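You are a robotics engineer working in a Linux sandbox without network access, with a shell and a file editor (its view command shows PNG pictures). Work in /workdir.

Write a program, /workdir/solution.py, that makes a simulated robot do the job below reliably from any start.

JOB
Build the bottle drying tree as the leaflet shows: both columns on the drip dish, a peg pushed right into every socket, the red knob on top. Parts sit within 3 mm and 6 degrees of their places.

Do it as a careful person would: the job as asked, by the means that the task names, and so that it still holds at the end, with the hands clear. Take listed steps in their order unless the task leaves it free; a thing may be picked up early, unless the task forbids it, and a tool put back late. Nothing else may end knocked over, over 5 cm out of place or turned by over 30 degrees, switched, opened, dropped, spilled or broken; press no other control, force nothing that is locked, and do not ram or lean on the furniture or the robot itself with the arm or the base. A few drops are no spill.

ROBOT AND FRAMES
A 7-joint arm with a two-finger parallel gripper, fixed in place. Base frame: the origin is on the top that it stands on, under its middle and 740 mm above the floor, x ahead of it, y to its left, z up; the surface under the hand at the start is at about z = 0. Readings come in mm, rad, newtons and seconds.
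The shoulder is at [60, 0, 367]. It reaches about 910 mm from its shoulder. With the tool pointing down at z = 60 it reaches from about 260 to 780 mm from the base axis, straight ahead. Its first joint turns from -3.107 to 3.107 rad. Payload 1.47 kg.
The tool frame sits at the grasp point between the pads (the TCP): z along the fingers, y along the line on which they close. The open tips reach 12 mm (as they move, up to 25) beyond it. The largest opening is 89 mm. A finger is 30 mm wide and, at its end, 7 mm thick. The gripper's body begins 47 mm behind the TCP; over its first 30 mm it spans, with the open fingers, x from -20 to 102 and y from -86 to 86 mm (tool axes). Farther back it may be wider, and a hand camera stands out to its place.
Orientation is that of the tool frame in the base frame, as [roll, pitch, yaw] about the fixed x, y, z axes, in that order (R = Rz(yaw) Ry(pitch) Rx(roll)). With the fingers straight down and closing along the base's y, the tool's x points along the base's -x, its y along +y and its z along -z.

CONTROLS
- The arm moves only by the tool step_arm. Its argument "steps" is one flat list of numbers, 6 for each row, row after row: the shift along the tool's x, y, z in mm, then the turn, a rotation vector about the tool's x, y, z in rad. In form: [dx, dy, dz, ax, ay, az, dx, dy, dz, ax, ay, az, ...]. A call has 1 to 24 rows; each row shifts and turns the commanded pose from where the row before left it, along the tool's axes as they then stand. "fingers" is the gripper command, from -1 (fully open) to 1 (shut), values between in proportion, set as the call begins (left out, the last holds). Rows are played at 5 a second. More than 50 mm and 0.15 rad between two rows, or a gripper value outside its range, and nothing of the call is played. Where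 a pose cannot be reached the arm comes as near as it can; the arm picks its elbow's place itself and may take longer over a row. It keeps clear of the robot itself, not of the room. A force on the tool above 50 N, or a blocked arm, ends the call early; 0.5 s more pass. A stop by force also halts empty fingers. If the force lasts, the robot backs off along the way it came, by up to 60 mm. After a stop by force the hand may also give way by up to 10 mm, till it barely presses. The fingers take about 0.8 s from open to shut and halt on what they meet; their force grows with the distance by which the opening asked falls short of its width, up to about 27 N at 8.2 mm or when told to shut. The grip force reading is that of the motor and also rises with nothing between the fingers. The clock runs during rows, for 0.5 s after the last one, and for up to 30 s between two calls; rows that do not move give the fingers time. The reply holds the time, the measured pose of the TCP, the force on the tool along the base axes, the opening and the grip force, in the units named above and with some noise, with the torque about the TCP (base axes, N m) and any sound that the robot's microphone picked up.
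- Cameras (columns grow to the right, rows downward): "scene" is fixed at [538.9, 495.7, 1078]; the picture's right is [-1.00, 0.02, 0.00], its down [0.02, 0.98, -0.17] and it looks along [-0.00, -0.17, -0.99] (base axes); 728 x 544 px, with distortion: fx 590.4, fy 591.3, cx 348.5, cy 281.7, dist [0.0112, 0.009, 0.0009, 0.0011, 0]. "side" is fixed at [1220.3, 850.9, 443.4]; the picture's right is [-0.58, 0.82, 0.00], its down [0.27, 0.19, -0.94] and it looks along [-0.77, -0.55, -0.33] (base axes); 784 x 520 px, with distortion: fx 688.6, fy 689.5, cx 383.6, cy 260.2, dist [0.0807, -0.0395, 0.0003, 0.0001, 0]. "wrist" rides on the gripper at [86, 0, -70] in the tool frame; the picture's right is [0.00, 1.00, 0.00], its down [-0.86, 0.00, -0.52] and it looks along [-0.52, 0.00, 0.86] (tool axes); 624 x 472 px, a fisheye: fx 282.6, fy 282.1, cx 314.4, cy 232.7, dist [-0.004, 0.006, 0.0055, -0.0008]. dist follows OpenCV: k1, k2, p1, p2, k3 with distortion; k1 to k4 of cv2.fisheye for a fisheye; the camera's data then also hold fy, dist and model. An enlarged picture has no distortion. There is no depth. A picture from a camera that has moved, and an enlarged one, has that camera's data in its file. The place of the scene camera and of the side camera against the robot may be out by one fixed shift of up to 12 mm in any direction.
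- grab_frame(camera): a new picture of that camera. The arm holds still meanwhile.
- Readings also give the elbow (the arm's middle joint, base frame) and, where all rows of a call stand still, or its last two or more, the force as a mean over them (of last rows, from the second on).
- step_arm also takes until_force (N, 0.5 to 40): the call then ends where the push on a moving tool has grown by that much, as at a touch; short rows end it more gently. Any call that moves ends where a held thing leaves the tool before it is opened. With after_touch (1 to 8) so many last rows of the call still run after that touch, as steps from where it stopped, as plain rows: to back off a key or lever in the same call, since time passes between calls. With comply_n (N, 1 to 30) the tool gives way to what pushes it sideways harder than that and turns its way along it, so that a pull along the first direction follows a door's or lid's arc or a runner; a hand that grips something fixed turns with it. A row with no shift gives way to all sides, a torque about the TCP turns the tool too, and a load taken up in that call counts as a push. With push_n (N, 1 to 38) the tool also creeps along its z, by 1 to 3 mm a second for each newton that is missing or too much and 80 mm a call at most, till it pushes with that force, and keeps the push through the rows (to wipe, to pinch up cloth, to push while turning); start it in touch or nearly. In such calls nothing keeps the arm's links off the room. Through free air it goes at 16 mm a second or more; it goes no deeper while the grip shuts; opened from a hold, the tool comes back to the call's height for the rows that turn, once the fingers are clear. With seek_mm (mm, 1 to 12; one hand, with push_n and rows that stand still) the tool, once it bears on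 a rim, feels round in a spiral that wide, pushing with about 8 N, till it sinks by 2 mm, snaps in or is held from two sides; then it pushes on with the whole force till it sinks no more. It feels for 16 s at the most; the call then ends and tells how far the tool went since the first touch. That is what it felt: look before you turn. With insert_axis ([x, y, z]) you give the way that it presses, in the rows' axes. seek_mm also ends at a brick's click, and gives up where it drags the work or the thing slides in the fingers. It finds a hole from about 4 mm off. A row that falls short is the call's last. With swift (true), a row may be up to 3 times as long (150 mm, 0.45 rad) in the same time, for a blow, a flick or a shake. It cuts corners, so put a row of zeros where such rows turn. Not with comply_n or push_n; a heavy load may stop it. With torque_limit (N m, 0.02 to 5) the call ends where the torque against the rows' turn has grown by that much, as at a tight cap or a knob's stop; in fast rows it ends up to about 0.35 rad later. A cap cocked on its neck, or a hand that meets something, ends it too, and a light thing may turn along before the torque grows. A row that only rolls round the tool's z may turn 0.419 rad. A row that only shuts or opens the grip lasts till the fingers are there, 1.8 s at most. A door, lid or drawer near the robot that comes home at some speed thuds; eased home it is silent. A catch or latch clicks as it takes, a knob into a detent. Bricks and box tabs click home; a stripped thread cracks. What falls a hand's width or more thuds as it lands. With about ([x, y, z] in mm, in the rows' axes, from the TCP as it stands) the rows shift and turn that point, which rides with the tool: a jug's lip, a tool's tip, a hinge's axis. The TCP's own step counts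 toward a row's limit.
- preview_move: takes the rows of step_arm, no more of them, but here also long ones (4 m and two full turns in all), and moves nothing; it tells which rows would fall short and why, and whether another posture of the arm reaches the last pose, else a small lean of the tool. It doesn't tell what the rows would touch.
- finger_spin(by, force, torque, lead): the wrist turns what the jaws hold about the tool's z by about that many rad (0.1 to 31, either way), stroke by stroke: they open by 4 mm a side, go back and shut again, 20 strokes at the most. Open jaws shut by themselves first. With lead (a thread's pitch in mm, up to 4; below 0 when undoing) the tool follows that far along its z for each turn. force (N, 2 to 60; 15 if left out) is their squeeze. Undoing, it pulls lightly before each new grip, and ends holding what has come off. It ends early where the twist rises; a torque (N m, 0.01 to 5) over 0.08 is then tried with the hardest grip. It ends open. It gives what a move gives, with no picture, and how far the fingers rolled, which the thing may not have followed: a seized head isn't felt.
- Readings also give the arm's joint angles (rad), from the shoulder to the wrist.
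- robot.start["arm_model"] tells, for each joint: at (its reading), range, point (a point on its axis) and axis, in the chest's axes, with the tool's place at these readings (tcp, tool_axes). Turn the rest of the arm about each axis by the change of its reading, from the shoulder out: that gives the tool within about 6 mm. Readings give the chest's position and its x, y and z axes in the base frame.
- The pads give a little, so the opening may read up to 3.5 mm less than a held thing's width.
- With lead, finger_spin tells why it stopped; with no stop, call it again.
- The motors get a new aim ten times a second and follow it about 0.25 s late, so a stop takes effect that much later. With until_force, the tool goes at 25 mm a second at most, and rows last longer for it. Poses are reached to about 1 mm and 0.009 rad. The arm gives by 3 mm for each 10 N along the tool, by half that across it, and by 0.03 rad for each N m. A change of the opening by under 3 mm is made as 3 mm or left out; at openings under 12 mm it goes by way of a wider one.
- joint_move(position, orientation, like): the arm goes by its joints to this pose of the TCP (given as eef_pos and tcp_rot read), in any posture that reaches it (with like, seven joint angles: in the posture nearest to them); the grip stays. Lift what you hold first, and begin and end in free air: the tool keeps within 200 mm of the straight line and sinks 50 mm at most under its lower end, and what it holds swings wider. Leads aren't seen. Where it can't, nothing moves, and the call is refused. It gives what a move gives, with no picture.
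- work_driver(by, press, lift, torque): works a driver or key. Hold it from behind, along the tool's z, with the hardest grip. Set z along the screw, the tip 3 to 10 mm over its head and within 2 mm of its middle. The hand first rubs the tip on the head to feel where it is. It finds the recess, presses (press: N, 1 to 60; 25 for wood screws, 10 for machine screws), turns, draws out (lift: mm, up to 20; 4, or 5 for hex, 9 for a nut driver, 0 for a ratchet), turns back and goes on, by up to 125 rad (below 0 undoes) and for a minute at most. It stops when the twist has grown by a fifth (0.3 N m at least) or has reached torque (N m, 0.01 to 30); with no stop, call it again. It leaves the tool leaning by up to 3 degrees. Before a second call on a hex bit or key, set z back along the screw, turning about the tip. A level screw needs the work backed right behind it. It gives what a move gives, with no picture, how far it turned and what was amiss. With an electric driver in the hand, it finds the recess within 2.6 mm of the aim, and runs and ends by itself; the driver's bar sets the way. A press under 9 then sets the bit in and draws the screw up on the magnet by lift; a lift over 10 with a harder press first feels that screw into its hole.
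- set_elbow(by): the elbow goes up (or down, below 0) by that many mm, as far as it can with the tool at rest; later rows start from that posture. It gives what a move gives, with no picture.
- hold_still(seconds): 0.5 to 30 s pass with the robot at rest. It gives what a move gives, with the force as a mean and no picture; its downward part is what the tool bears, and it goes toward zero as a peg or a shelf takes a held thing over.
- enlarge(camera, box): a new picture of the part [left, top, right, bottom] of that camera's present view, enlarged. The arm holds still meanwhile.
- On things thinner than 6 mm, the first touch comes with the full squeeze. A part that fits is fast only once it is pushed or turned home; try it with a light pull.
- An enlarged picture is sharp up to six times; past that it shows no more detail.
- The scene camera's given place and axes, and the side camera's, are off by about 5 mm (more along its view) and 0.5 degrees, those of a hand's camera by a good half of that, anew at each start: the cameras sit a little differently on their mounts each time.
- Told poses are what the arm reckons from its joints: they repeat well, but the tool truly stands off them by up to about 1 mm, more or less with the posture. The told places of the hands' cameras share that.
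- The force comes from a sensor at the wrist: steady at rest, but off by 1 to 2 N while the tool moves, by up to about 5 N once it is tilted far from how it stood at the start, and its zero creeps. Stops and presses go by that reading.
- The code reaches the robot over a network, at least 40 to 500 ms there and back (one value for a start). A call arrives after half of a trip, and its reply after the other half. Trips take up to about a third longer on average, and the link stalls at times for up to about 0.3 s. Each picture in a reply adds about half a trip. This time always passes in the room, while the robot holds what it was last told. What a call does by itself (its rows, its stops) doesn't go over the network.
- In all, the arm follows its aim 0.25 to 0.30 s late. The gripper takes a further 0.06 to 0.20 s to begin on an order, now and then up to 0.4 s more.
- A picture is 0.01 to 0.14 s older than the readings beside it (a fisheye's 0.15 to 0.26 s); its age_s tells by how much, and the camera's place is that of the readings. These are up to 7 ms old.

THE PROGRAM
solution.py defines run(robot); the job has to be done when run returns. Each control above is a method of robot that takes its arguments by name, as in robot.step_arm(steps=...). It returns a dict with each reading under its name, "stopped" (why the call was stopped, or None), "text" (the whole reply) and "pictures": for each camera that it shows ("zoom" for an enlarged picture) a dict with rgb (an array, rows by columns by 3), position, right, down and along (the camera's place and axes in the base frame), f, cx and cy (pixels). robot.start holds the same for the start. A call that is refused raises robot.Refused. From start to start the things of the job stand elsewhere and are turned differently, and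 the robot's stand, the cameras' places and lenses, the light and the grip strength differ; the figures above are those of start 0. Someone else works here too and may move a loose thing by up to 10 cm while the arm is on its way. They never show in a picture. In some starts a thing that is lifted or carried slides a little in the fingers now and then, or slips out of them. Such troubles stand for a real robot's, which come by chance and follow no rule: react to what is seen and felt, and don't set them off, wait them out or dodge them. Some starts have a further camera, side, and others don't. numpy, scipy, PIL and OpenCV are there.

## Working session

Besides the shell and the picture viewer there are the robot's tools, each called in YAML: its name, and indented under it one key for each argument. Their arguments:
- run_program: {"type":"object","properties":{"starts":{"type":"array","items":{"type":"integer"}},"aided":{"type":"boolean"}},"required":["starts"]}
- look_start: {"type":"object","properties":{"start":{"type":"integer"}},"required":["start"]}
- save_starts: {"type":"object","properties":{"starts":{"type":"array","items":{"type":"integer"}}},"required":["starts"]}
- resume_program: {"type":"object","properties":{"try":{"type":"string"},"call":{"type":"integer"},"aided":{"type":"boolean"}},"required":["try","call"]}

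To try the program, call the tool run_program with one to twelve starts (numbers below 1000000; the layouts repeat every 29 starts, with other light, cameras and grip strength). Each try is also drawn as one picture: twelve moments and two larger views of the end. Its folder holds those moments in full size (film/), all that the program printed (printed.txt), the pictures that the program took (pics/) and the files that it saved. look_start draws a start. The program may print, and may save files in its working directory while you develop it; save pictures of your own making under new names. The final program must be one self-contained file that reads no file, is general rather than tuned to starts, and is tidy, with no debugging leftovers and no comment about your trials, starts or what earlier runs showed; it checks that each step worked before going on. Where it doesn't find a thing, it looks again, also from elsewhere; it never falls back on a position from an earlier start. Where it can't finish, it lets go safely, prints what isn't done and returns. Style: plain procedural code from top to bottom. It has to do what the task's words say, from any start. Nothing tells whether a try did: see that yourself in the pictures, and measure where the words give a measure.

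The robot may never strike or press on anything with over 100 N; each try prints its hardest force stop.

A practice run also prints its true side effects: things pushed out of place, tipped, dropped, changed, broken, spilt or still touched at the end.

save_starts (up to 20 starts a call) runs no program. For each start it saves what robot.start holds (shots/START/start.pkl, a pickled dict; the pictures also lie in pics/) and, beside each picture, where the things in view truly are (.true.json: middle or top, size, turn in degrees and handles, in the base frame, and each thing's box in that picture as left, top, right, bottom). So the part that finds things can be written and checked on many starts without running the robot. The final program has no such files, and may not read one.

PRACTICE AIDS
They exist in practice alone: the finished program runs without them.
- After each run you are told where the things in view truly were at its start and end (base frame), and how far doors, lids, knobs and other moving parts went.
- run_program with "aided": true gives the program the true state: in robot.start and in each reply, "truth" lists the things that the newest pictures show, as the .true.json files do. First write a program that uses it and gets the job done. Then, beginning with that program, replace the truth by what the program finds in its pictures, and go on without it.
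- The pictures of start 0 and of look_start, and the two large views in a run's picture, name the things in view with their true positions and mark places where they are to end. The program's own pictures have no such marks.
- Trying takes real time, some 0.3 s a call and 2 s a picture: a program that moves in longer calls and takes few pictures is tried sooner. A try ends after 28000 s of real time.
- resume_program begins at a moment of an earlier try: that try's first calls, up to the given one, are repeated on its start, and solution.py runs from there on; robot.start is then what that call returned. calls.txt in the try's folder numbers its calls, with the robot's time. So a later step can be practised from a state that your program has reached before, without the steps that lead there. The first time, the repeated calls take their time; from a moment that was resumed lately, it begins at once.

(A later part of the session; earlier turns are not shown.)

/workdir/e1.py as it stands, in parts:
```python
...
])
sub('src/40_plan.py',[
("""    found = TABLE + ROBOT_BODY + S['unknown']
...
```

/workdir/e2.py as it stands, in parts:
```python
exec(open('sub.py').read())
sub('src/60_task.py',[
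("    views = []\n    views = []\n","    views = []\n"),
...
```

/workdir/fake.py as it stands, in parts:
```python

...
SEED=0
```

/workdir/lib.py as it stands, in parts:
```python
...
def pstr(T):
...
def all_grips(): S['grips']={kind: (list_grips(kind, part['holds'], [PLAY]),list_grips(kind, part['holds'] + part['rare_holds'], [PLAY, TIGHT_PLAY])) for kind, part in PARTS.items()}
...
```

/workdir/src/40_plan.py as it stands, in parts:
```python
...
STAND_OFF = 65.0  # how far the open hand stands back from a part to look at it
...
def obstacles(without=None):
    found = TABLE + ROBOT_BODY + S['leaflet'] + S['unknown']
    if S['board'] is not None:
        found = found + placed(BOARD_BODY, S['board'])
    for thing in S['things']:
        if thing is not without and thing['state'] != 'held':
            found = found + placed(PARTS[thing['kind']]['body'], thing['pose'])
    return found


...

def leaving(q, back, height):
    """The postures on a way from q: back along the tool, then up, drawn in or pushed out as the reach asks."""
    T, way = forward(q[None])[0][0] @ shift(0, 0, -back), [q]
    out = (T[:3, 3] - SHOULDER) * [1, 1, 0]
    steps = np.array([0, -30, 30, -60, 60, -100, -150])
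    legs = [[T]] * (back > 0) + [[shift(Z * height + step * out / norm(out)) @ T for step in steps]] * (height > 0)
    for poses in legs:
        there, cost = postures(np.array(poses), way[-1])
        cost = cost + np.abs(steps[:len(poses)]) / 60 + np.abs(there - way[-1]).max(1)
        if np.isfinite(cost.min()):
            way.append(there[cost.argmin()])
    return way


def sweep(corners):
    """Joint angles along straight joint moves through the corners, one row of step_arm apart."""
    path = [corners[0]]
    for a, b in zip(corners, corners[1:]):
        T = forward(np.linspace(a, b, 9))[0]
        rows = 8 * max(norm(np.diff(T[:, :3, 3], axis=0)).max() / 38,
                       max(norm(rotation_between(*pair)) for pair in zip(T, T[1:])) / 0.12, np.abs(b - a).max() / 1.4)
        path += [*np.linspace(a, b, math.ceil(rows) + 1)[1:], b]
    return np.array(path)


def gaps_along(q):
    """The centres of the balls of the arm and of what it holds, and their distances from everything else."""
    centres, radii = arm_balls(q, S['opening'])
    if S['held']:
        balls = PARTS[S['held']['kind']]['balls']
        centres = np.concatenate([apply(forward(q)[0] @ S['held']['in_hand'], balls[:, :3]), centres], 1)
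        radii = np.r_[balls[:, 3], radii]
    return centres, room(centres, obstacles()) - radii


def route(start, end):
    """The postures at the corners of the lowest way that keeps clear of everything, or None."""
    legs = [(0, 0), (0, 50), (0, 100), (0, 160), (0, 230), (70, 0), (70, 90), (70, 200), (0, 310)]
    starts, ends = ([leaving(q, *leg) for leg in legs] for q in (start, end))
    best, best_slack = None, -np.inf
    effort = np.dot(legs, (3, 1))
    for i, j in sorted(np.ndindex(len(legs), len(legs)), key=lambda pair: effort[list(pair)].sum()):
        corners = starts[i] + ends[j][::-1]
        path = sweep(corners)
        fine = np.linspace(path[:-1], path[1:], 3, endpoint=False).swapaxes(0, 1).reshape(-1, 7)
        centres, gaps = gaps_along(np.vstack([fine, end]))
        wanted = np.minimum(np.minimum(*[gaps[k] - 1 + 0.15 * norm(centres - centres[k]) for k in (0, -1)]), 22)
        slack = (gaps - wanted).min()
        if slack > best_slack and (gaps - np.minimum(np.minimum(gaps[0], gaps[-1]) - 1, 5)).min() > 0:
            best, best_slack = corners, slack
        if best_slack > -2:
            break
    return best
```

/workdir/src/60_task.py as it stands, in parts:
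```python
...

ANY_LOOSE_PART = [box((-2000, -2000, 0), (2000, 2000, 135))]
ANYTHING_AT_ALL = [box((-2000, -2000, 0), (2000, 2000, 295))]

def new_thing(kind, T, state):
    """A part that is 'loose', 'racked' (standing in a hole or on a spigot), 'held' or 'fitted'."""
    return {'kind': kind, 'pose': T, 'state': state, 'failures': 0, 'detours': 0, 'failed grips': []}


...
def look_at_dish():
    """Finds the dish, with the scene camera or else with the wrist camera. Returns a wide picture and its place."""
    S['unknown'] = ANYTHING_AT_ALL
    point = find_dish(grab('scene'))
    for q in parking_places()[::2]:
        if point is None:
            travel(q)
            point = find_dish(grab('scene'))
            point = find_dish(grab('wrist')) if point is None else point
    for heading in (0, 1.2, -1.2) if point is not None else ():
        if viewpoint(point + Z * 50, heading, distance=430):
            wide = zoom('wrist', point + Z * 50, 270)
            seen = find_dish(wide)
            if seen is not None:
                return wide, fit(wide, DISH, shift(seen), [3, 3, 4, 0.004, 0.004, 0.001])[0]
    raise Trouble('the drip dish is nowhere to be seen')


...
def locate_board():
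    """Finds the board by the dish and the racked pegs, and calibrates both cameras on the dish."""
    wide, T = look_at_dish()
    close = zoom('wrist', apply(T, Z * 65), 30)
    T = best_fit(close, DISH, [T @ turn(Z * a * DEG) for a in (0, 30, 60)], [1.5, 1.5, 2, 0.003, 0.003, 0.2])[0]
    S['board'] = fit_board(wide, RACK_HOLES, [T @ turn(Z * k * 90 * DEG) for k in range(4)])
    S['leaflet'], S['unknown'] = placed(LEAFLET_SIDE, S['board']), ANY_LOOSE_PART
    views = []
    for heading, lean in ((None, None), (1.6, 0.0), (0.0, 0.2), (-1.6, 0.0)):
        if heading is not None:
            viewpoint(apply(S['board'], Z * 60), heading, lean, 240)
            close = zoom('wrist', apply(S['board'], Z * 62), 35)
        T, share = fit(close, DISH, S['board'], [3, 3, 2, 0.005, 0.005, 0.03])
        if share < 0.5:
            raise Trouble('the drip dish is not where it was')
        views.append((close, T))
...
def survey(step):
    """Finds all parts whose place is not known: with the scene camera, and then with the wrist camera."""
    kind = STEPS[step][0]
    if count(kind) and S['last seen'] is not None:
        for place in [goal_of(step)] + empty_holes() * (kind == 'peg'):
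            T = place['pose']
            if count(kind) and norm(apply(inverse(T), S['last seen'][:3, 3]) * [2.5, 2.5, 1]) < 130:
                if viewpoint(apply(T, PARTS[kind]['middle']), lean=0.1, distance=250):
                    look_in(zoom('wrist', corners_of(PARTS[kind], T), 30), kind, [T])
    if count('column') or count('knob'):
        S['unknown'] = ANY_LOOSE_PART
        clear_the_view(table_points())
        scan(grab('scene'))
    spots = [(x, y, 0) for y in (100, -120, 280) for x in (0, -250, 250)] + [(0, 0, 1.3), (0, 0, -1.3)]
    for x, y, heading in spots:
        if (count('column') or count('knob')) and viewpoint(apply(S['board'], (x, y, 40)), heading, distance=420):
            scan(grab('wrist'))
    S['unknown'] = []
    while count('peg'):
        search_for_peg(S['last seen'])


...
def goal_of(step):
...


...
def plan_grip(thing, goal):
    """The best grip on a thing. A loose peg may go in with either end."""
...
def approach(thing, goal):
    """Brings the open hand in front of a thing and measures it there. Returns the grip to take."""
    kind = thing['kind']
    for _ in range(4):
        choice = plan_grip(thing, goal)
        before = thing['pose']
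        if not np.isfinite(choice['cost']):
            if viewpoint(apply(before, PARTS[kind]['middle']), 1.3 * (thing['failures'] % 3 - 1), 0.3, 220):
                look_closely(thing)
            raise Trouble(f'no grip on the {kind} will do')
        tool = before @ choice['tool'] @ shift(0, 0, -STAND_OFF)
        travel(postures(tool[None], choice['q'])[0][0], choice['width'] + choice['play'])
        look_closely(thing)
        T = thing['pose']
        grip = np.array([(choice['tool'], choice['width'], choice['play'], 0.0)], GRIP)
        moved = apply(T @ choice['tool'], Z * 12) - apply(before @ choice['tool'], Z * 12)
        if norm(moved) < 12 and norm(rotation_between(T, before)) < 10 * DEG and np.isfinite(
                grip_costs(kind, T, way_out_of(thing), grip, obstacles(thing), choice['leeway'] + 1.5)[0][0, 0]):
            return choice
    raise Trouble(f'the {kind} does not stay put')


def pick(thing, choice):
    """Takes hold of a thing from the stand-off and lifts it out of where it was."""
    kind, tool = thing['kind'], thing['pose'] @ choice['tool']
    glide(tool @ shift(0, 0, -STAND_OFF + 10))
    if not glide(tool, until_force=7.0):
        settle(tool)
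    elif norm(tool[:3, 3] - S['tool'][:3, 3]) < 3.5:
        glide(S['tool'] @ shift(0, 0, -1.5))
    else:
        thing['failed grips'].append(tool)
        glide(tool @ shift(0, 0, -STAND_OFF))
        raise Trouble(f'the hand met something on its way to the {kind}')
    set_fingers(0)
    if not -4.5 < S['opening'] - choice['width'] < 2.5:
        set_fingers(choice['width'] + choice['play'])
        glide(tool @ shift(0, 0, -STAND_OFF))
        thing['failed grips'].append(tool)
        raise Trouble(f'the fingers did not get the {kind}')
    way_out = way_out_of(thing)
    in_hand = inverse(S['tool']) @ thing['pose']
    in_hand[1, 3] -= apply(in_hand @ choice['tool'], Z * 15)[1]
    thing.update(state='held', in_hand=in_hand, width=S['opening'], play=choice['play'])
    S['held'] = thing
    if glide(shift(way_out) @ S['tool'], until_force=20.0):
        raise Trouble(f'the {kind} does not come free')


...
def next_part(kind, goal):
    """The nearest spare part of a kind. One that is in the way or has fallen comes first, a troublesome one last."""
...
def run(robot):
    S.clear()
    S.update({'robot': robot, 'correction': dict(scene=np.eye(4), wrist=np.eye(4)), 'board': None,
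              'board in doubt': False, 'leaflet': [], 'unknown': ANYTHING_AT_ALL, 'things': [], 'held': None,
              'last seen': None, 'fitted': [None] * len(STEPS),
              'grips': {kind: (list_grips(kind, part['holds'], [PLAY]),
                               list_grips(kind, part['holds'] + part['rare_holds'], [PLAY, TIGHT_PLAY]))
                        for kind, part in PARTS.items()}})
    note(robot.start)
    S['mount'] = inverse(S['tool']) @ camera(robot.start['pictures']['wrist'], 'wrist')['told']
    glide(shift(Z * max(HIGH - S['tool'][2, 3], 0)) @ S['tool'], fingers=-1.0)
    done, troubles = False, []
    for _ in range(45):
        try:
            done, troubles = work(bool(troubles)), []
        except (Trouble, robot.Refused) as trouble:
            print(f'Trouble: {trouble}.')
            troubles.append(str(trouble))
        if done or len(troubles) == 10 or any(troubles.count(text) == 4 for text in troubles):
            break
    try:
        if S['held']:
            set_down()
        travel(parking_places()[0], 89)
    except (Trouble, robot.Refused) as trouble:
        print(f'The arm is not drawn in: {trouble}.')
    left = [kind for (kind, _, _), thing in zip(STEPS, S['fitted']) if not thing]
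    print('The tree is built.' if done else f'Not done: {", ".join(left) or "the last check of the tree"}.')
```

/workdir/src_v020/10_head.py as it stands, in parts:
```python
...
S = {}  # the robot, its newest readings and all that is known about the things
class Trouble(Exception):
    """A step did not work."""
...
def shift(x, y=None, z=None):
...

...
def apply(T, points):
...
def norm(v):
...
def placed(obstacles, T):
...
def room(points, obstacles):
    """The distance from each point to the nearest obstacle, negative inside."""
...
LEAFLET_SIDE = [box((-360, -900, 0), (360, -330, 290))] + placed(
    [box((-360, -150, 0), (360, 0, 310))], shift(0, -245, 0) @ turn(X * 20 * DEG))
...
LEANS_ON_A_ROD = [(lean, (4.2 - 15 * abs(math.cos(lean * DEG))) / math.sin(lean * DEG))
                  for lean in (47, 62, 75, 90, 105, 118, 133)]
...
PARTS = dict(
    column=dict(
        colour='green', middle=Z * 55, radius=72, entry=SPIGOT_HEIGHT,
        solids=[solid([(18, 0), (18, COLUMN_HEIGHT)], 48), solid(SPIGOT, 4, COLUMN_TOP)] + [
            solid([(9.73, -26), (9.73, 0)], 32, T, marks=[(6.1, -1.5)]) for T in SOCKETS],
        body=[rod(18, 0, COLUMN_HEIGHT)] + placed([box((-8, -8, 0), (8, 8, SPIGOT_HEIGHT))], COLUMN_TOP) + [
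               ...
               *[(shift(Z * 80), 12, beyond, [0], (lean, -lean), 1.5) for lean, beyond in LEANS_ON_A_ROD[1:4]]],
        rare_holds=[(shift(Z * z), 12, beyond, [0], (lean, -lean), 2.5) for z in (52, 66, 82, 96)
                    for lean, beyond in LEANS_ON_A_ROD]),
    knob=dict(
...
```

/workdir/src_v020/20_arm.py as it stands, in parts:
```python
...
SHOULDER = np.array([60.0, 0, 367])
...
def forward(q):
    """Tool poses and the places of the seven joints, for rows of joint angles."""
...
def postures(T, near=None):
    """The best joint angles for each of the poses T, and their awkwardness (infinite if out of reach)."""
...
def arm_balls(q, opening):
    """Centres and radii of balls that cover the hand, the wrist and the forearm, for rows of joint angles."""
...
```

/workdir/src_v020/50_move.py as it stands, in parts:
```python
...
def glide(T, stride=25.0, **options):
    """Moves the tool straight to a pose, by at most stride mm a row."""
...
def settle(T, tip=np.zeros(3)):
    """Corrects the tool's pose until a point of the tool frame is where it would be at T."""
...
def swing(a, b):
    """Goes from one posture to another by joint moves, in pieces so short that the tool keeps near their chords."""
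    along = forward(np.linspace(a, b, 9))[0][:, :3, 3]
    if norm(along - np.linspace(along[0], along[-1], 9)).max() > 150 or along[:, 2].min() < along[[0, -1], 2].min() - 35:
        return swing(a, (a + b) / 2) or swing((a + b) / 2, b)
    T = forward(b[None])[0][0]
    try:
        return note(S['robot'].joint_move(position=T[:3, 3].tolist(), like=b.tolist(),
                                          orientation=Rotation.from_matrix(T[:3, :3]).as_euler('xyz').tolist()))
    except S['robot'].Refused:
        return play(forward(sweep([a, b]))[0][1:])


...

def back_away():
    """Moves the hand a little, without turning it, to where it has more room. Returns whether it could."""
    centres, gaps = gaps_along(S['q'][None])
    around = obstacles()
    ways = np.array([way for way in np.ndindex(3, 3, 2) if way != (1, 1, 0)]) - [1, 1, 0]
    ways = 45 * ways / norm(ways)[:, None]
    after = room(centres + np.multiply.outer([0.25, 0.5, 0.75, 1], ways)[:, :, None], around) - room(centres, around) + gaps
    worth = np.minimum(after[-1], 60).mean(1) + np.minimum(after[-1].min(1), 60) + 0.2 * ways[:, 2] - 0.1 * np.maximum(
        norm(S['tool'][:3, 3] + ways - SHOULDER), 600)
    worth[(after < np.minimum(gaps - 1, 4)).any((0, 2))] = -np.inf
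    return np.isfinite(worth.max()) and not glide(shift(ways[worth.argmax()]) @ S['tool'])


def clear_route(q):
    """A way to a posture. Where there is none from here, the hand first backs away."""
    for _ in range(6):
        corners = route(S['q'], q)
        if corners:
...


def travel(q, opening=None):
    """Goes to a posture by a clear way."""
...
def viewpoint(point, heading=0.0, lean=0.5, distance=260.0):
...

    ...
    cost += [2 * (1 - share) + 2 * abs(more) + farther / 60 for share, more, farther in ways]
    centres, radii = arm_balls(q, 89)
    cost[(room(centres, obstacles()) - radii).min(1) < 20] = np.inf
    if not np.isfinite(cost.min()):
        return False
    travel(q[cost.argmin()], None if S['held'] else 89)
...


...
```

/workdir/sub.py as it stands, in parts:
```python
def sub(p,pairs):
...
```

View /workdir/pics/a.png

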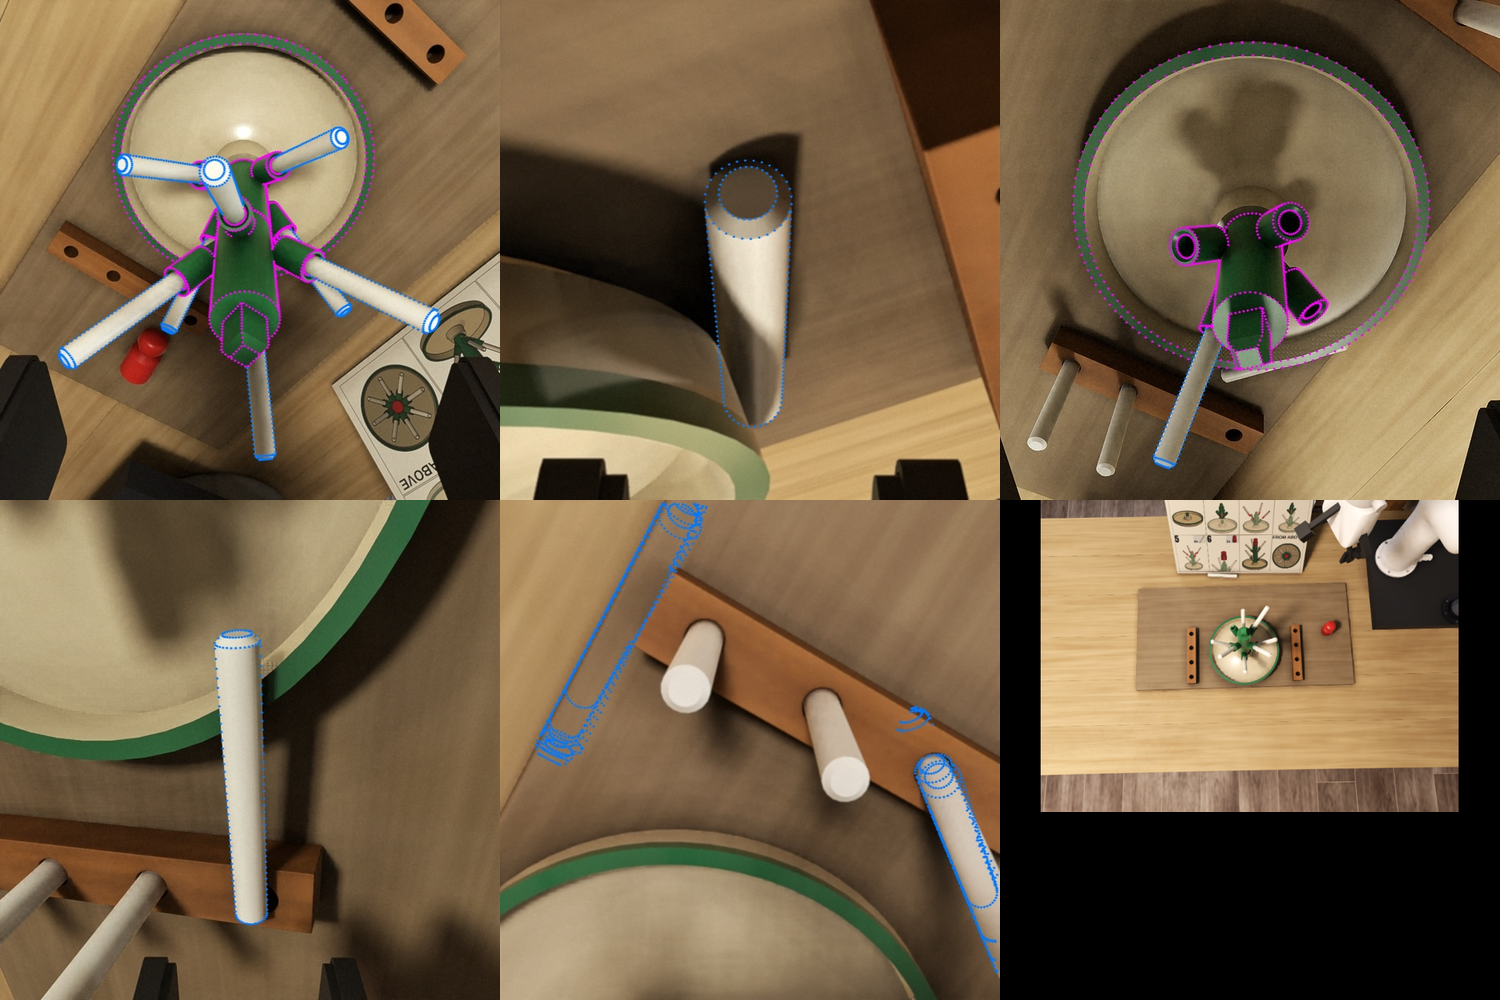

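```bash
cd /workdir; cat > t11.py <<'EOF'
exec(open('lib.py').read())
all_grips(); G=S['grips']
st=pickle.load(open('runs/022_start4/state_313.pkl','rb')); S.clear(); S.update(st); S['grips']=G
goal=goal_of(10); thing=next_part('knob',goal); c=plan_grip(thing,goal)
tool=thing['pose']@c['tool']@shift(0,0,-STAND_OFF); q=postures(tool[None],c['q'])[0][0]; S['opening']=58
print(pstr(tool),tool[:3,0],q)
cen,g=gaps_along(q[None]); i=np.argsort(g[0])[:4]; print(g[0][i],i,cen[0][i])
for leg in [(0,50),(0,100),(0,230),(70,0),(70,90),(70,200),(35,0),(35,200)]:
    w=leaving(q,*leg)
    if len(w)<2: print(leg,'none'); continue
    p=sweep(w); cen,gg=gaps_along(p); k=np.unravel_index(gg.argmin(),gg.shape); print(leg,len(w),'%.1f'%gg.min(),k,cen[k],forward(w[-1][None])[0][0][:3,3])
EOF
python3 t11.py
```

```text
[289.19 276.15 102.95] tilt150.2 hd-173.4 yaw6.6 [ 0.86  0.1  -0.5 ] [0.72 0.39 0.   2.26 0.35 0.96 0.34]
[13.03 16.79 20.21 22.91] [51 54 52 53] [[403.3  289.28 122.52]
 [390.28 287.82 280.91]
 [390.99 287.88 157.25]
 [373.02 285.83 250.53]]
(0, 50) 2 2.8 (np.int64(1), np.int64(51)) [403.76 290.02 147.52] [289.19 276.14 152.95]
(0, 100) 2 -1.2 (np.int64(1), np.int64(51)) [404.96 291.86 155.63] [289.19 276.15 202.95]
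(0, 230) 2 -5.9 (np.int64(1), np.int64(51)) [408.27 296.28 153.34] [289.19 276.15 332.95]
(70, 0) 2 -4.3 (np.int64(1), np.int64(51)) [420.98 293.18 151.92] [323.71 280.13 163.72]
(70, 90) 3 -4.3 (np.int64(1), np.int64(51)) [420.98 293.18 151.92] [323.71 280.14 253.72]
(70, 200) 3 -4.3 (np.int64(1), np.int64(51)) [420.98 293.18 151.92] [323.71 280.13 363.72]
(35, 0) 2 -2.4 (np.int64(1), np.int64(51)) [420.56 291.27 152.9 ] [306.45 278.14 133.33]
(35, 200) 3 -2.4 (np.int64(1), np.int64(51)) [420.56 291.27 152.9 ] [306.45 278.14 333.34]
```

```bash
cd /workdir; cat > e3.py <<'EOF'
exec(open('sub.py').read())
sub('src/10_head.py',[
("""for z in (52, 66, 82, 96)
                    for lean, beyond in LEANS_ON_A_ROD]),""","""for z in (52, 66, 80, 95)
                    for lean, beyond in LEANS_ON_A_ROD if z < 90 or lean >= 90]),"""),
])
sub('src/40_plan.py',[
("S['leaflet'] + S['unknown']\n","S['leaflet']\n"),
(("def leaving(q, back, height):","def sweep("),'''def leaving(q, back, aside, height):
    """The postures on a way from q: back along the tool or aside from the tree, then up as the reach allows."""
    T, way = forward(q[None])[0][0], [q]
    out, away = ((T[:3, 3] - point) * [1, 1, 0] for point in (SHOULDER, S['board'][:3, 3] if aside else SHOULDER))
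    T = shift(aside * away / norm(away)) @ T @ shift(0, 0, -back)
    steps = np.array([0, -30, 30, -60, 60, -100, -150])
    legs = [[T]] * (back + aside > 0)
    legs += [[shift(Z * height + step * out / norm(out)) @ T for step in steps]] * (height > 0)
    for poses in legs:
        there, cost = postures(np.array(poses), way[-1])
        cost = cost + np.abs(steps[:len(poses)]) / 60 + np.abs(there - way[-1]).max(1)
        if np.isfinite(cost.min()):
            way.append(there[cost.argmin()])
    return way


'''),
(("def gaps_along(q):",None),'''def gaps_along(q):
    """The centres of the balls of the arm and of what it holds, their distances from all that is known, and
    the same with the height heeded that things not yet found may have."""
    centres, radii = arm_balls(q, S['opening'])
    if S['held']:
        balls = PARTS[S['held']['kind']]['balls']
        centres = np.concatenate([apply(forward(q)[0] @ S['held']['in_hand'], balls[:, :3]), centres], 1)
        radii = np.r_[balls[:, 3], radii]
    gaps = room(centres, obstacles()) - radii
    return centres, gaps, np.minimum(gaps, centres[..., 2] - radii - S['unknown height'])


def route(start, end):
    """The postures at the corners of the lowest way that keeps clear of everything, or None."""
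    legs = [(0, 0, height) for height in (0, 50, 100, 160, 230, 310)] + [(70, 0, height) for height in (0, 90, 200)]
    legs += [(0, 50, height) for height in (100, 230) if S['board'] is not None]
    starts, ends = ([leaving(q, *leg) for leg in legs] for q in (start, end))
    best, best_slack = None, -np.inf
    effort = np.dot(legs, (3, 6, 1))
    for i, j in sorted(np.ndindex(len(legs), len(legs)), key=lambda pair: effort[list(pair)].sum()):
        corners = starts[i] + ends[j][::-1]
        path = sweep(corners)
        fine = np.linspace(path[:-1], path[1:], 3, endpoint=False).swapaxes(0, 1).reshape(-1, 7)
        centres, gaps, wary = gaps_along(np.vstack([fine, end]))
        wanted = np.minimum(np.minimum(*[wary[k] - 1 + 0.15 * norm(centres - centres[k]) for k in (0, -1)]), 22)
        slack = (wary - wanted).min()
        if slack > best_slack and (gaps - np.minimum(np.minimum(gaps[0], gaps[-1]) - 1, 5)).min() > 0:
            best, best_slack = corners, slack
        if best_slack > -2:
            break
    return best


'''),
])
sub('src/50_move.py',[
(("def back_away():","def clear_route"),'''def back_away():
    """Moves the hand a little out of a tight spot, without turning it. Returns whether it did."""
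    centres, gaps, _ = gaps_along(S['q'][None])
    around = obstacles()
    ways = np.array([way for way in np.ndindex(3, 3, 2) if way != (1, 1, 0)]) - [1, 1, 0]
    ways = 45 * ways / norm(ways)[:, None]
    moved = centres + np.multiply.outer([0.25, 0.5, 0.75, 1], ways)[:, :, None]
    after = room(moved, around) - room(centres, around) + gaps
    worth = (np.minimum(after[-1], 60).mean(1) + np.minimum(after[-1].min(1), 60) + 0.2 * ways[:, 2]
             - 0.1 * np.maximum(norm(S['tool'][:3, 3] + ways - SHOULDER), 600))
    worth[(after < np.minimum(gaps - 1, 4)).any((0, 2))] = -np.inf
    return gaps.min() < 60 and np.isfinite(worth.max()) and not glide(shift(ways[worth.argmax()]) @ S['tool'])


'''),
("""    centres, radii = arm_balls(q, 89)
    cost[(room(centres, obstacles()) - radii).min(1) < 20] = np.inf
""","""    centres, radii = arm_balls(q, 89)
    gaps = np.minimum(room(centres, obstacles()), centres[..., 2] - S['unknown height']) - radii
    cost[gaps.min(1) < 20] = np.inf
"""),
("""    if norm(along - np.linspace(along[0], along[-1], 9)).max() > 150 or along[:, 2].min() < along[[0, -1], 2].min() - 35:
""","""    sag = along[[0, -1], 2].min() - along[:, 2].min()
    if norm(along - np.linspace(along[0], along[-1], 9)).max() > 150 or sag > 35:
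"""),
])
sub('src/60_task.py',[
(("ANY_LOOSE_PART = [","def new_thing"),"LOOSE_HEIGHT, TREE_HEIGHT = 135.0, 295.0  # how high things that are not found yet may stand\n\n\n"),
("S['unknown'] = ANYTHING_AT_ALL","S['unknown height'] = TREE_HEIGHT"),
("S['leaflet'], S['unknown'] = placed(LEAFLET_SIDE, S['board']), ANY_LOOSE_PART","S['leaflet'], S['unknown height'] = placed(LEAFLET_SIDE, S['board']), LOOSE_HEIGHT"),
("S['unknown'] = ANY_LOOSE_PART","S['unknown height'] = LOOSE_HEIGHT"),
("S['unknown'] = []","S['unknown height'] = 0.0"),
("'unknown': ANYTHING_AT_ALL","'unknown height': TREE_HEIGHT"),
("""        tool = before @ choice['tool'] @ shift(0, 0, -STAND_OFF)
        travel(postures(tool[None], choice['q'])[0][0], choice['width'] + choice['play'])
""","""        tool = before @ choice['tool'] @ shift(0, 0, -STAND_OFF)
        try:
            travel(postures(tool[None], choice['q'])[0][0], choice['width'] + choice['play'])
        except Trouble:
            thing['failed grips'].append(tool)
            raise
"""),
("""    if not glide(tool, until_force=7.0):
        settle(tool)
    elif norm(tool[:3, 3] - S['tool'][:3, 3]) < 3.5:
        glide(S['tool'] @ shift(0, 0, -1.5))
    else:
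        thing['failed grips'].append(tool)
        glide(tool @ shift(0, 0, -STAND_OFF))
        raise Trouble(f'the hand met something on its way to the {kind}')
""","""    touched = glide(tool, until_force=7.0)
    if touched and norm(tool[:3, 3] - S['tool'][:3, 3]) > 3.5:
        thing['failed grips'].append(tool)
        glide(tool @ shift(0, 0, -STAND_OFF))
        raise Trouble(f'the hand met something on its way to the {kind}')
    if not touched:
        settle(tool)
        if kind == 'peg' and thing['state'] == 'loose':
            touched = glide(tool @ shift(0, 0, 4), stride=1.0, until_force=3.0)
    if touched:
        glide(S['tool'] @ shift(0, 0, -1.0))
"""),
])
EOF
python3 e3.py; grep -n "unknown" src/*.py dbg.py | cut -c1-140; sed -i 's/^goal=goal_of(10)/S["unknown height"]=0; goal=goal_of(10)/; /^cen,g=/,$d' t11.py; echo "t=time.time(); print(route(S['q'],q),time.time()-t)" >> t11.py; python3 t11.py;  ./build.sh dbg fake.py
```

```text
src/40_plan.py:199:    return centres, gaps, np.minimum(gaps, centres[..., 2] - radii - S['unknown height'])
src/50_move.py:161:    gaps = np.minimum(room(centres, obstacles()), centres[..., 2] - S['unknown height']) - radii
src/60_task.py:18:    S['unknown height'] = TREE_HEIGHT
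src/60_task.py:68:    S['leaflet'], S['unknown height'] = placed(LEAFLET_SIDE, S['board']), LOOSE_HEIGHT
src/60_task.py:138:        S['unknown height'] = LOOSE_HEIGHT
src/60_task.py:145:    S['unknown height'] = 0.0
src/60_task.py:520:    S['unknown height'] = 0.0
src/60_task.py:535:              'board in doubt': False, 'leaflet': [], 'unknown height': TREE_HEIGHT, 'things': [], 'held': None,
[289.19 276.15 102.95] tilt150.2 hd-173.4 yaw6.6 [ 0.86  0.1  -0.5 ] [0.72 0.39 0.   2.26 0.35 0.96 0.34]
[array([ 0.6 ,  0.47,  0.02,  1.32, -0.01,  1.35,  0.01]), array([ 0.62,  0.49,  0.  ,  1.15, -0.  ,  1.5 ,  0.  ]), array([0.78, 0.03, 0.  , 2.39, 0.34, 1.16, 0.46]), array([0.8 , 0.29, 0.  , 2.42, 0.42, 0.89, 0.34]), array([0.72, 0.39, 0.  , 2.26, 0.35, 0.96, 0.34])] 0.6105902194976807
```

run_program:
  starts: [1,3,5,8,11,19]

```text
start 1: the program ran to its end; ended at 628 s after 333 calls; force stops 0; side effects: none; picture: runs/023_start1/film.png
truly, at the start (base frame, mm): drip dish middle [511.0, 213.0, 45.0], turned -179.0 degrees; green column middle [772.0, 358.0, 58.0], turned -121.0 degrees; white peg middle [674.0, 297.0, 62.0], turned -179.0 degrees; white peg middle [675.0, 251.0, 62.0], turned -179.0 degrees; white peg middle [676.0, 205.0, 62.0], turned -179.0 degrees; white peg middle [677.0, 159.0, 62.0], turned -179.0 degrees; green column middle [243.0, 342.0, 58.0], turned -3.0 degrees; white peg middle [344.0, 289.0, 62.0], turned -179.0 degrees; white peg middle [345.0, 243.0, 62.0], turned -179.0 degrees; white peg middle [346.0, 197.0, 62.0], turned -179.0 degrees; white peg middle [347.0, 151.0, 62.0], turned -179.0 degrees; red top knob middle [244.0, 133.0, 43.0], turned -140.0 degrees; tree board middle [512.0, 158.0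, 17.0], turned -179.0 degrees
truly, at the end (base frame, mm): drip dish middle [511.0, 213.0, 45.0], turned -179.0 degrees; green column middle [510.0, 213.0, 200.0], turned -133.0 degrees; white peg middle [552.0, 173.0, 210.0], turned 152.0 degrees; white peg middle [471.0, 171.0, 211.0], turned 92.0 degrees; white peg middle [468.0, 252.0, 211.0], turned -120.0 degrees; white peg middle [550.0, 255.0, 210.0], turned 145.0 degrees; green column middle [510.0, 213.0, 110.0], turned 2.0 degrees; white peg middle [512.0, 156.0, 121.0], turned 87.0 degrees; white peg middle [453.0, 211.0, 120.0], turned 119.0 degrees; white peg middle [509.0, 271.0, 120.0], turned -170.0 degrees; white peg middle [568.0, 215.0, 120.0], turned 100.0 degrees; red top knob middle [510.0, 213.0, 263.0], turned -178.0 degrees
[91] STOP belief shifted at step 4 [511.  212.5   0.5] t0.0 h-64 y1.9 -> [444.6 218.2   0.5] t0.0 h-61 y4.3
Trouble: the peg is not where it was.
Trouble: the column is not where it was.
The tree is built.
[333] end; cpu 164

start 3: the program ran to its end; ended at 443 s after 295 calls; force stops 0; side effects: none; picture: runs/023_start3/film.png
truly, at the start (base frame, mm): drip dish middle [460.0, 319.0, 45.0], turned 179.0 degrees; green column middle [734.0, 476.0, 58.0], turned 51.0 degrees; white peg middle [626.0, 398.0, 62.0], turned 179.0 degrees; white peg middle [626.0, 352.0, 62.0], turned 179.0 degrees; white peg middle [625.0, 306.0, 62.0], turned 179.0 degrees; white peg middle [625.0, 260.0, 62.0], turned 179.0 degrees; green column middle [191.0, 382.0, 70.0], turned 179.0 degrees; white peg middle [296.0, 401.0, 62.0], turned 179.0 degrees; white peg middle [296.0, 355.0, 62.0], turned 179.0 degrees; white peg middle [295.0, 309.0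, 62.0], turned 179.0 degrees; white peg middle [295.0, 263.0, 62.0], turned 179.0 degrees; red top knob middle [219.0, 204.0, 43.0], turned 59.0 degrees
truly, at the end (base frame, mm): drip dish middle [460.0, 319.0, 45.0], turned 179.0 degrees; green column middle [460.0, 319.0, 200.0], turned 134.0 degrees; white peg middle [501.0, 359.0, 211.0], turned -115.0 degrees; white peg middle [500.0, 278.0, 211.0], turned 133.0 degrees; white peg middle [419.0, 279.0, 211.0], turned -80.0 degrees; white peg middle [420.0, 360.0, 210.0], turned -144.0 degrees; green column middle [460.0, 319.0, 110.0], turned 180.0 degrees; white peg middle [460.0, 262.0, 120.0], turned 75.0 degrees; white peg middle [403.0, 320.0, 121.0], turned -124.0 degrees; white peg middle [461.0, 377.0, 120.0], turned 131.0 degrees; white peg middle [518.0, 319.0, 120.0], turned 63.0 degrees; red top knob middle [460.0, 320.0, 263.0], turned 89.0 degrees
truly, parts that move: cheese mill presser slides from 0 (shut) to 38 (open) mm: -0 at the start, -0 to -0 on the way, -0 at the end
[208] STOP belief shifted at step 10 [460.3 318.5   0.3] t0.0 h-109 y-0.7 -> [416.7 308.1   0.3] t0.0 h-101 y7.9
Trouble: the knob is not where it was.
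Trouble: the tree is not where it was.
Trouble: the knob is not where it was.
The tree is built.
[295] end; cpu 36

start 5: the program ran to its end; ended at 428 s after 283 calls; force stops 0; side effects: none; picture: runs/023_start5/film.png
truly, at the start (base frame, mm): drip dish middle [462.0, 236.0, 45.0], turned 2.0 degrees; green column middle [201.0, 129.0, 70.0], turned -26.0 degrees; white peg middle [300.0, 149.0, 62.0], turned 2.0 degrees; white peg middle [299.0, 195.0, 62.0], turned 2.0 degrees; white peg middle [297.0, 241.0, 62.0], turned 2.0 degrees; white peg middle [295.0, 287.0, 62.0], turned 2.0 degrees; green column middle [750.0, 141.0, 70.0], turned -76.0 degrees; white peg middle [630.0, 162.0, 62.0], turned 2.0 degrees; white peg middle [628.0, 208.0, 62.0], turned 2.0 degrees; white peg middle [627.0, 254.0, 62.0], turned 2.0 degrees; white peg middle [625.0, 300.0, 62.0], turned 2.0 degrees; red top knob middle [696.0, 280.0, 43.0], turned 2.0 degrees; tree board middle [460.0, 291.0, 17.0], turned 2.0 degrees; leaflet middle [548.0, 609.0, 133.0], turned 0.0 degrees
truly, at the end (base frame, mm): drip dish middle [462.0, 236.0, 45.0], turned 2.0 degrees; green column middle [462.0, 236.0, 110.0], turned 3.0 degrees; white peg middle [459.0, 293.0, 120.0], turned 11.0 degrees; white peg middle [404.0, 233.0, 120.0], turned -60.0 degrees; white peg middle [465.0, 178.0, 121.0], turned -94.0 degrees; white peg middle [520.0, 238.0, 120.0], turned -60.0 degrees; green column middle [462.0, 236.0, 200.0], turned -42.0 degrees; white peg middle [500.0, 278.0, 211.0], turned -7.0 degrees; white peg middle [419.0, 275.0, 210.0], turned 56.0 degrees; white peg middle [423.0, 193.0, 210.0], turned 63.0 degrees; white peg middle [504.0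, 197.0, 211.0], turned -43.0 degrees; red top knob middle [462.0, 236.0, 263.0], turned 3.0 degrees
[76] STOP belief shifted at step 3 [462.4 235.8   1. ] t0.0 h-177 y-178.0 -> [495.6 229.9   1. ] t0.0 h-174 y-175.8
Trouble: the peg is not where it was.
The tree is built.
[283] end; cpu 25

start 8: the program ran to its end; ended at 412 s after 284 calls; force stops 0; side effects: none; picture: runs/023_start8/film.png
truly, at the start (base frame, mm): drip dish middle [497.0, 220.0, 45.0], turned 178.0 degrees; green column middle [743.0, 267.0, 70.0], turned -107.0 degrees; white peg middle [665.0, 295.0, 62.0], turned 178.0 degrees; white peg middle [663.0, 249.0, 62.0], turned 178.0 degrees; white peg middle [662.0, 203.0, 62.0], turned 178.0 degrees; white peg middle [660.0, 157.0, 62.0], turned 178.0 degrees; green column middle [229.0, 289.0, 70.0], turned 178.0 degrees; white peg middle [335.0, 306.0, 62.0], turned 178.0 degrees; white peg middle [333.0, 260.0, 62.0], turned 178.0 degrees; white peg middle [332.0, 214.0, 62.0], turned 178.0 degrees; white peg middle [330.0, 168.0, 62.0], turned 178.0 degrees; red top knob middle [247.0, 128.0, 43.0], turned 12.0 degrees
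truly, at the end (base frame, mm): drip dish middle [497.0, 220.0, 45.0], turned 178.0 degrees; green column middle [497.0, 221.0, 200.0], turned -136.0 degrees; white peg middle [537.0, 179.0, 211.0], turned 127.0 degrees; white peg middle [456.0, 181.0, 211.0], turned -84.0 degrees; white peg middle [457.0, 262.0, 210.0], turned -128.0 degrees; white peg middle [539.0, 261.0, 210.0], turned 161.0 degrees; green column middle [497.0, 220.0, 110.0], turned 179.0 degrees; white peg middle [496.0, 163.0, 121.0], turned 90.0 degrees; white peg middle [439.0, 222.0, 120.0], turned 97.0 degrees; white peg middle [498.0, 278.0, 120.0], turned -173.0 degrees; white peg middle [555.0, 219.0, 120.0], turned 80.0 degrees; red top knob middle [497.0, 221.0, 263.0], turned -1.0 degrees; leaflet middle [459.0, -137.0, 133.0], turned 177.0 degrees
[17] STOP belief shifted at step 0 [497.5 219.2   0.1] t0.0 h164 y-2.0 -> [569.6 244.6   0.1] t0.0 h166 y0.1
Trouble: the column is not where it was.
Trouble: the tree is not where it was.
The tree is built.
[284] end; cpu 28

start 11: the program ran to its end; ended at 534 s after 278 calls; force stops 0; side effects: none; picture: runs/023_start11/film.png
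truly, at the start (base frame, mm): drip dish middle [470.0, 311.0, 45.0], turned -178.0 degrees; green column middle [781.0, 416.0, 70.0], turned 86.0 degrees; white peg middle [632.0, 397.0, 62.0], turned -178.0 degrees; white peg middle [634.0, 351.0, 62.0], turned -178.0 degrees; white peg middle [635.0, 305.0, 62.0], turned -178.0 degrees; white peg middle [637.0, 259.0, 62.0], turned -178.0 degrees; green column middle [192.0, 399.0, 70.0], turned -169.0 degrees; white peg middle [302.0, 385.0, 62.0], turned -178.0 degrees; white peg middle [304.0, 339.0, 62.0], turned -178.0 degrees; white peg middle [306.0, 293.0, 62.0], turned -178.0 degrees; white peg middle [307.0, 247.0, 62.0], turned -178.0 degrees; red top knob middle [240.0, 209.0, 43.0], turned 94.0 degrees; tree board middle [472.0, 256.0, 17.0], turned -178.0 degrees
truly, at the end (base frame, mm): drip dish middle [470.0, 311.0, 45.0], turned -178.0 degrees; green column middle [470.0, 311.0, 200.0], turned 137.0 degrees; white peg middle [512.0, 272.0, 211.0], turned 136.0 degrees; white peg middle [431.0, 269.0, 210.0], turned -51.0 degrees; white peg middle [428.0, 351.0, 210.0], turned -124.0 degrees; white peg middle [510.0, 354.0, 210.0], turned 146.0 degrees; green column middle [470.0, 311.0, 110.0], turned -178.0 degrees; white peg middle [473.0, 253.0, 120.0], turned 107.0 degrees; white peg middle [413.0, 309.0, 120.0], turned -115.0 degrees; white peg middle [468.0, 368.0, 121.0], turned 148.0 degrees; white peg middle [528.0, 313.0, 120.0], turned 84.0 degrees; red top knob middle [471.0, 312.0, 263.0], turned 92.0 degrees
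truly, parts that move: cheese mill presser slides from 0 (shut) to 38 (open) mm: -0 at the start, -0 to -0 on the way, -0 at the end
[131] STOP belief shifted at step 6 [470.9 310.6  -0.1] t0.0 h91 y1.8 -> [486.7 275.3  -0.1] t0.0 h88 y-1.1
Trouble: the peg is not where it was.
The tree is built.
[278] end; cpu 25

start 19: the program ran to its end; ended at 439 s after 274 calls; force stops 0; side effects: none; picture: runs/023_start19/film.png
truly, at the start (base frame, mm): drip dish middle [515.0, 172.0, 45.0], turned -176.0 degrees; green column middle [782.0, 280.0, 70.0], turned -20.0 degrees; white peg middle [675.0, 262.0, 62.0], turned -176.0 degrees; white peg middle [678.0, 216.0, 62.0], turned -176.0 degrees; white peg middle [681.0, 170.0, 62.0], turned -176.0 degrees; white peg middle [684.0, 124.0, 62.0], turned -176.0 degrees; green column middle [242.0, 215.0, 70.0], turned -176.0 degrees; white peg middle [346.0, 242.0, 62.0], turned -176.0 degrees; white peg middle [349.0, 196.0, 62.0], turned -176.0 degrees; white peg middle [351.0, 150.0, 62.0], turned -176.0 degrees; white peg middle [354.0, 104.0, 62.0], turned -176.0 degrees; red top knob middle [258.0, 80.0, 43.0], turned 132.0 degrees; tree board middle [519.0, 117.0, 17.0], turned -176.0 degrees
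truly, at the end (base frame, mm): drip dish middle [515.0, 172.0, 45.0], turned -176.0 degrees; green column middle [515.0, 172.0, 200.0], turned -41.0 degrees; white peg middle [558.0, 134.0, 211.0], turned 129.0 degrees; white peg middle [477.0, 129.0, 211.0], turned 118.0 degrees; white peg middle [472.0, 210.0, 210.0], turned -123.0 degrees; white peg middle [553.0, 215.0, 210.0], turned 165.0 degrees; green column middle [515.0, 172.0, 110.0], turned -176.0 degrees; white peg middle [519.0, 115.0, 121.0], turned 81.0 degrees; white peg middle [458.0, 168.0, 120.0], turned 120.0 degrees; white peg middle [512.0, 230.0, 120.0], turned -168.0 degrees; white peg middle [573.0, 176.0, 120.0], turned 102.0 degrees; red top knob middle [515.0, 172.0, 263.0], turned -176.0 degrees
[87] STOP belief shifted at step 4 [514.6 172.1   0.6] t0.0 h-8 y3.5 -> [456.3 142.1   0.6] t0.0 h-18 y-7.0
Trouble: the peg is not where it was.
The tree is built.
[274] end; cpu 25
```

```bash
cd /workdir; ls; cat build.sh; wc -l src/*
```

```text
abserr.py
b1.py
base.py
build.sh
cam.py
dbg.py
drop.py
e1.py
e2.py
e3.py
fake.py
geo0.npy
geo0.py
geo1.py
geo2.py
kin.py
kin0.py
lib.py
mkres.py
mont.py
offs.py
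old_exp.py
pics
res.py
runs
shares.py
shots
slips.py
solution.py
src
src_v018
src_v020
start0
sub.py
summ.py
t1.py
t10.py
t11.py
t2.py
t3.py
t4.py
t5.py
t6.py
t7.py
t8.py
t9.py
trk.py
x1.py
#!/bin/sh
cd /workdir; cat src/[0-9]*.py > solution.py
[ "$1" = dbg ] && cat dbg.py >> solution.py
[ -n "$2" ] && cat $2 >> solution.py
python3 -m py_compile solution.py; rm -rf __pycache__
  208 src/10_head.py
  105 src/20_arm.py
  410 src/30_vision.py
  222 src/40_plan.py
  209 src/50_move.py
  559 src/60_task.py
 1713 total
```

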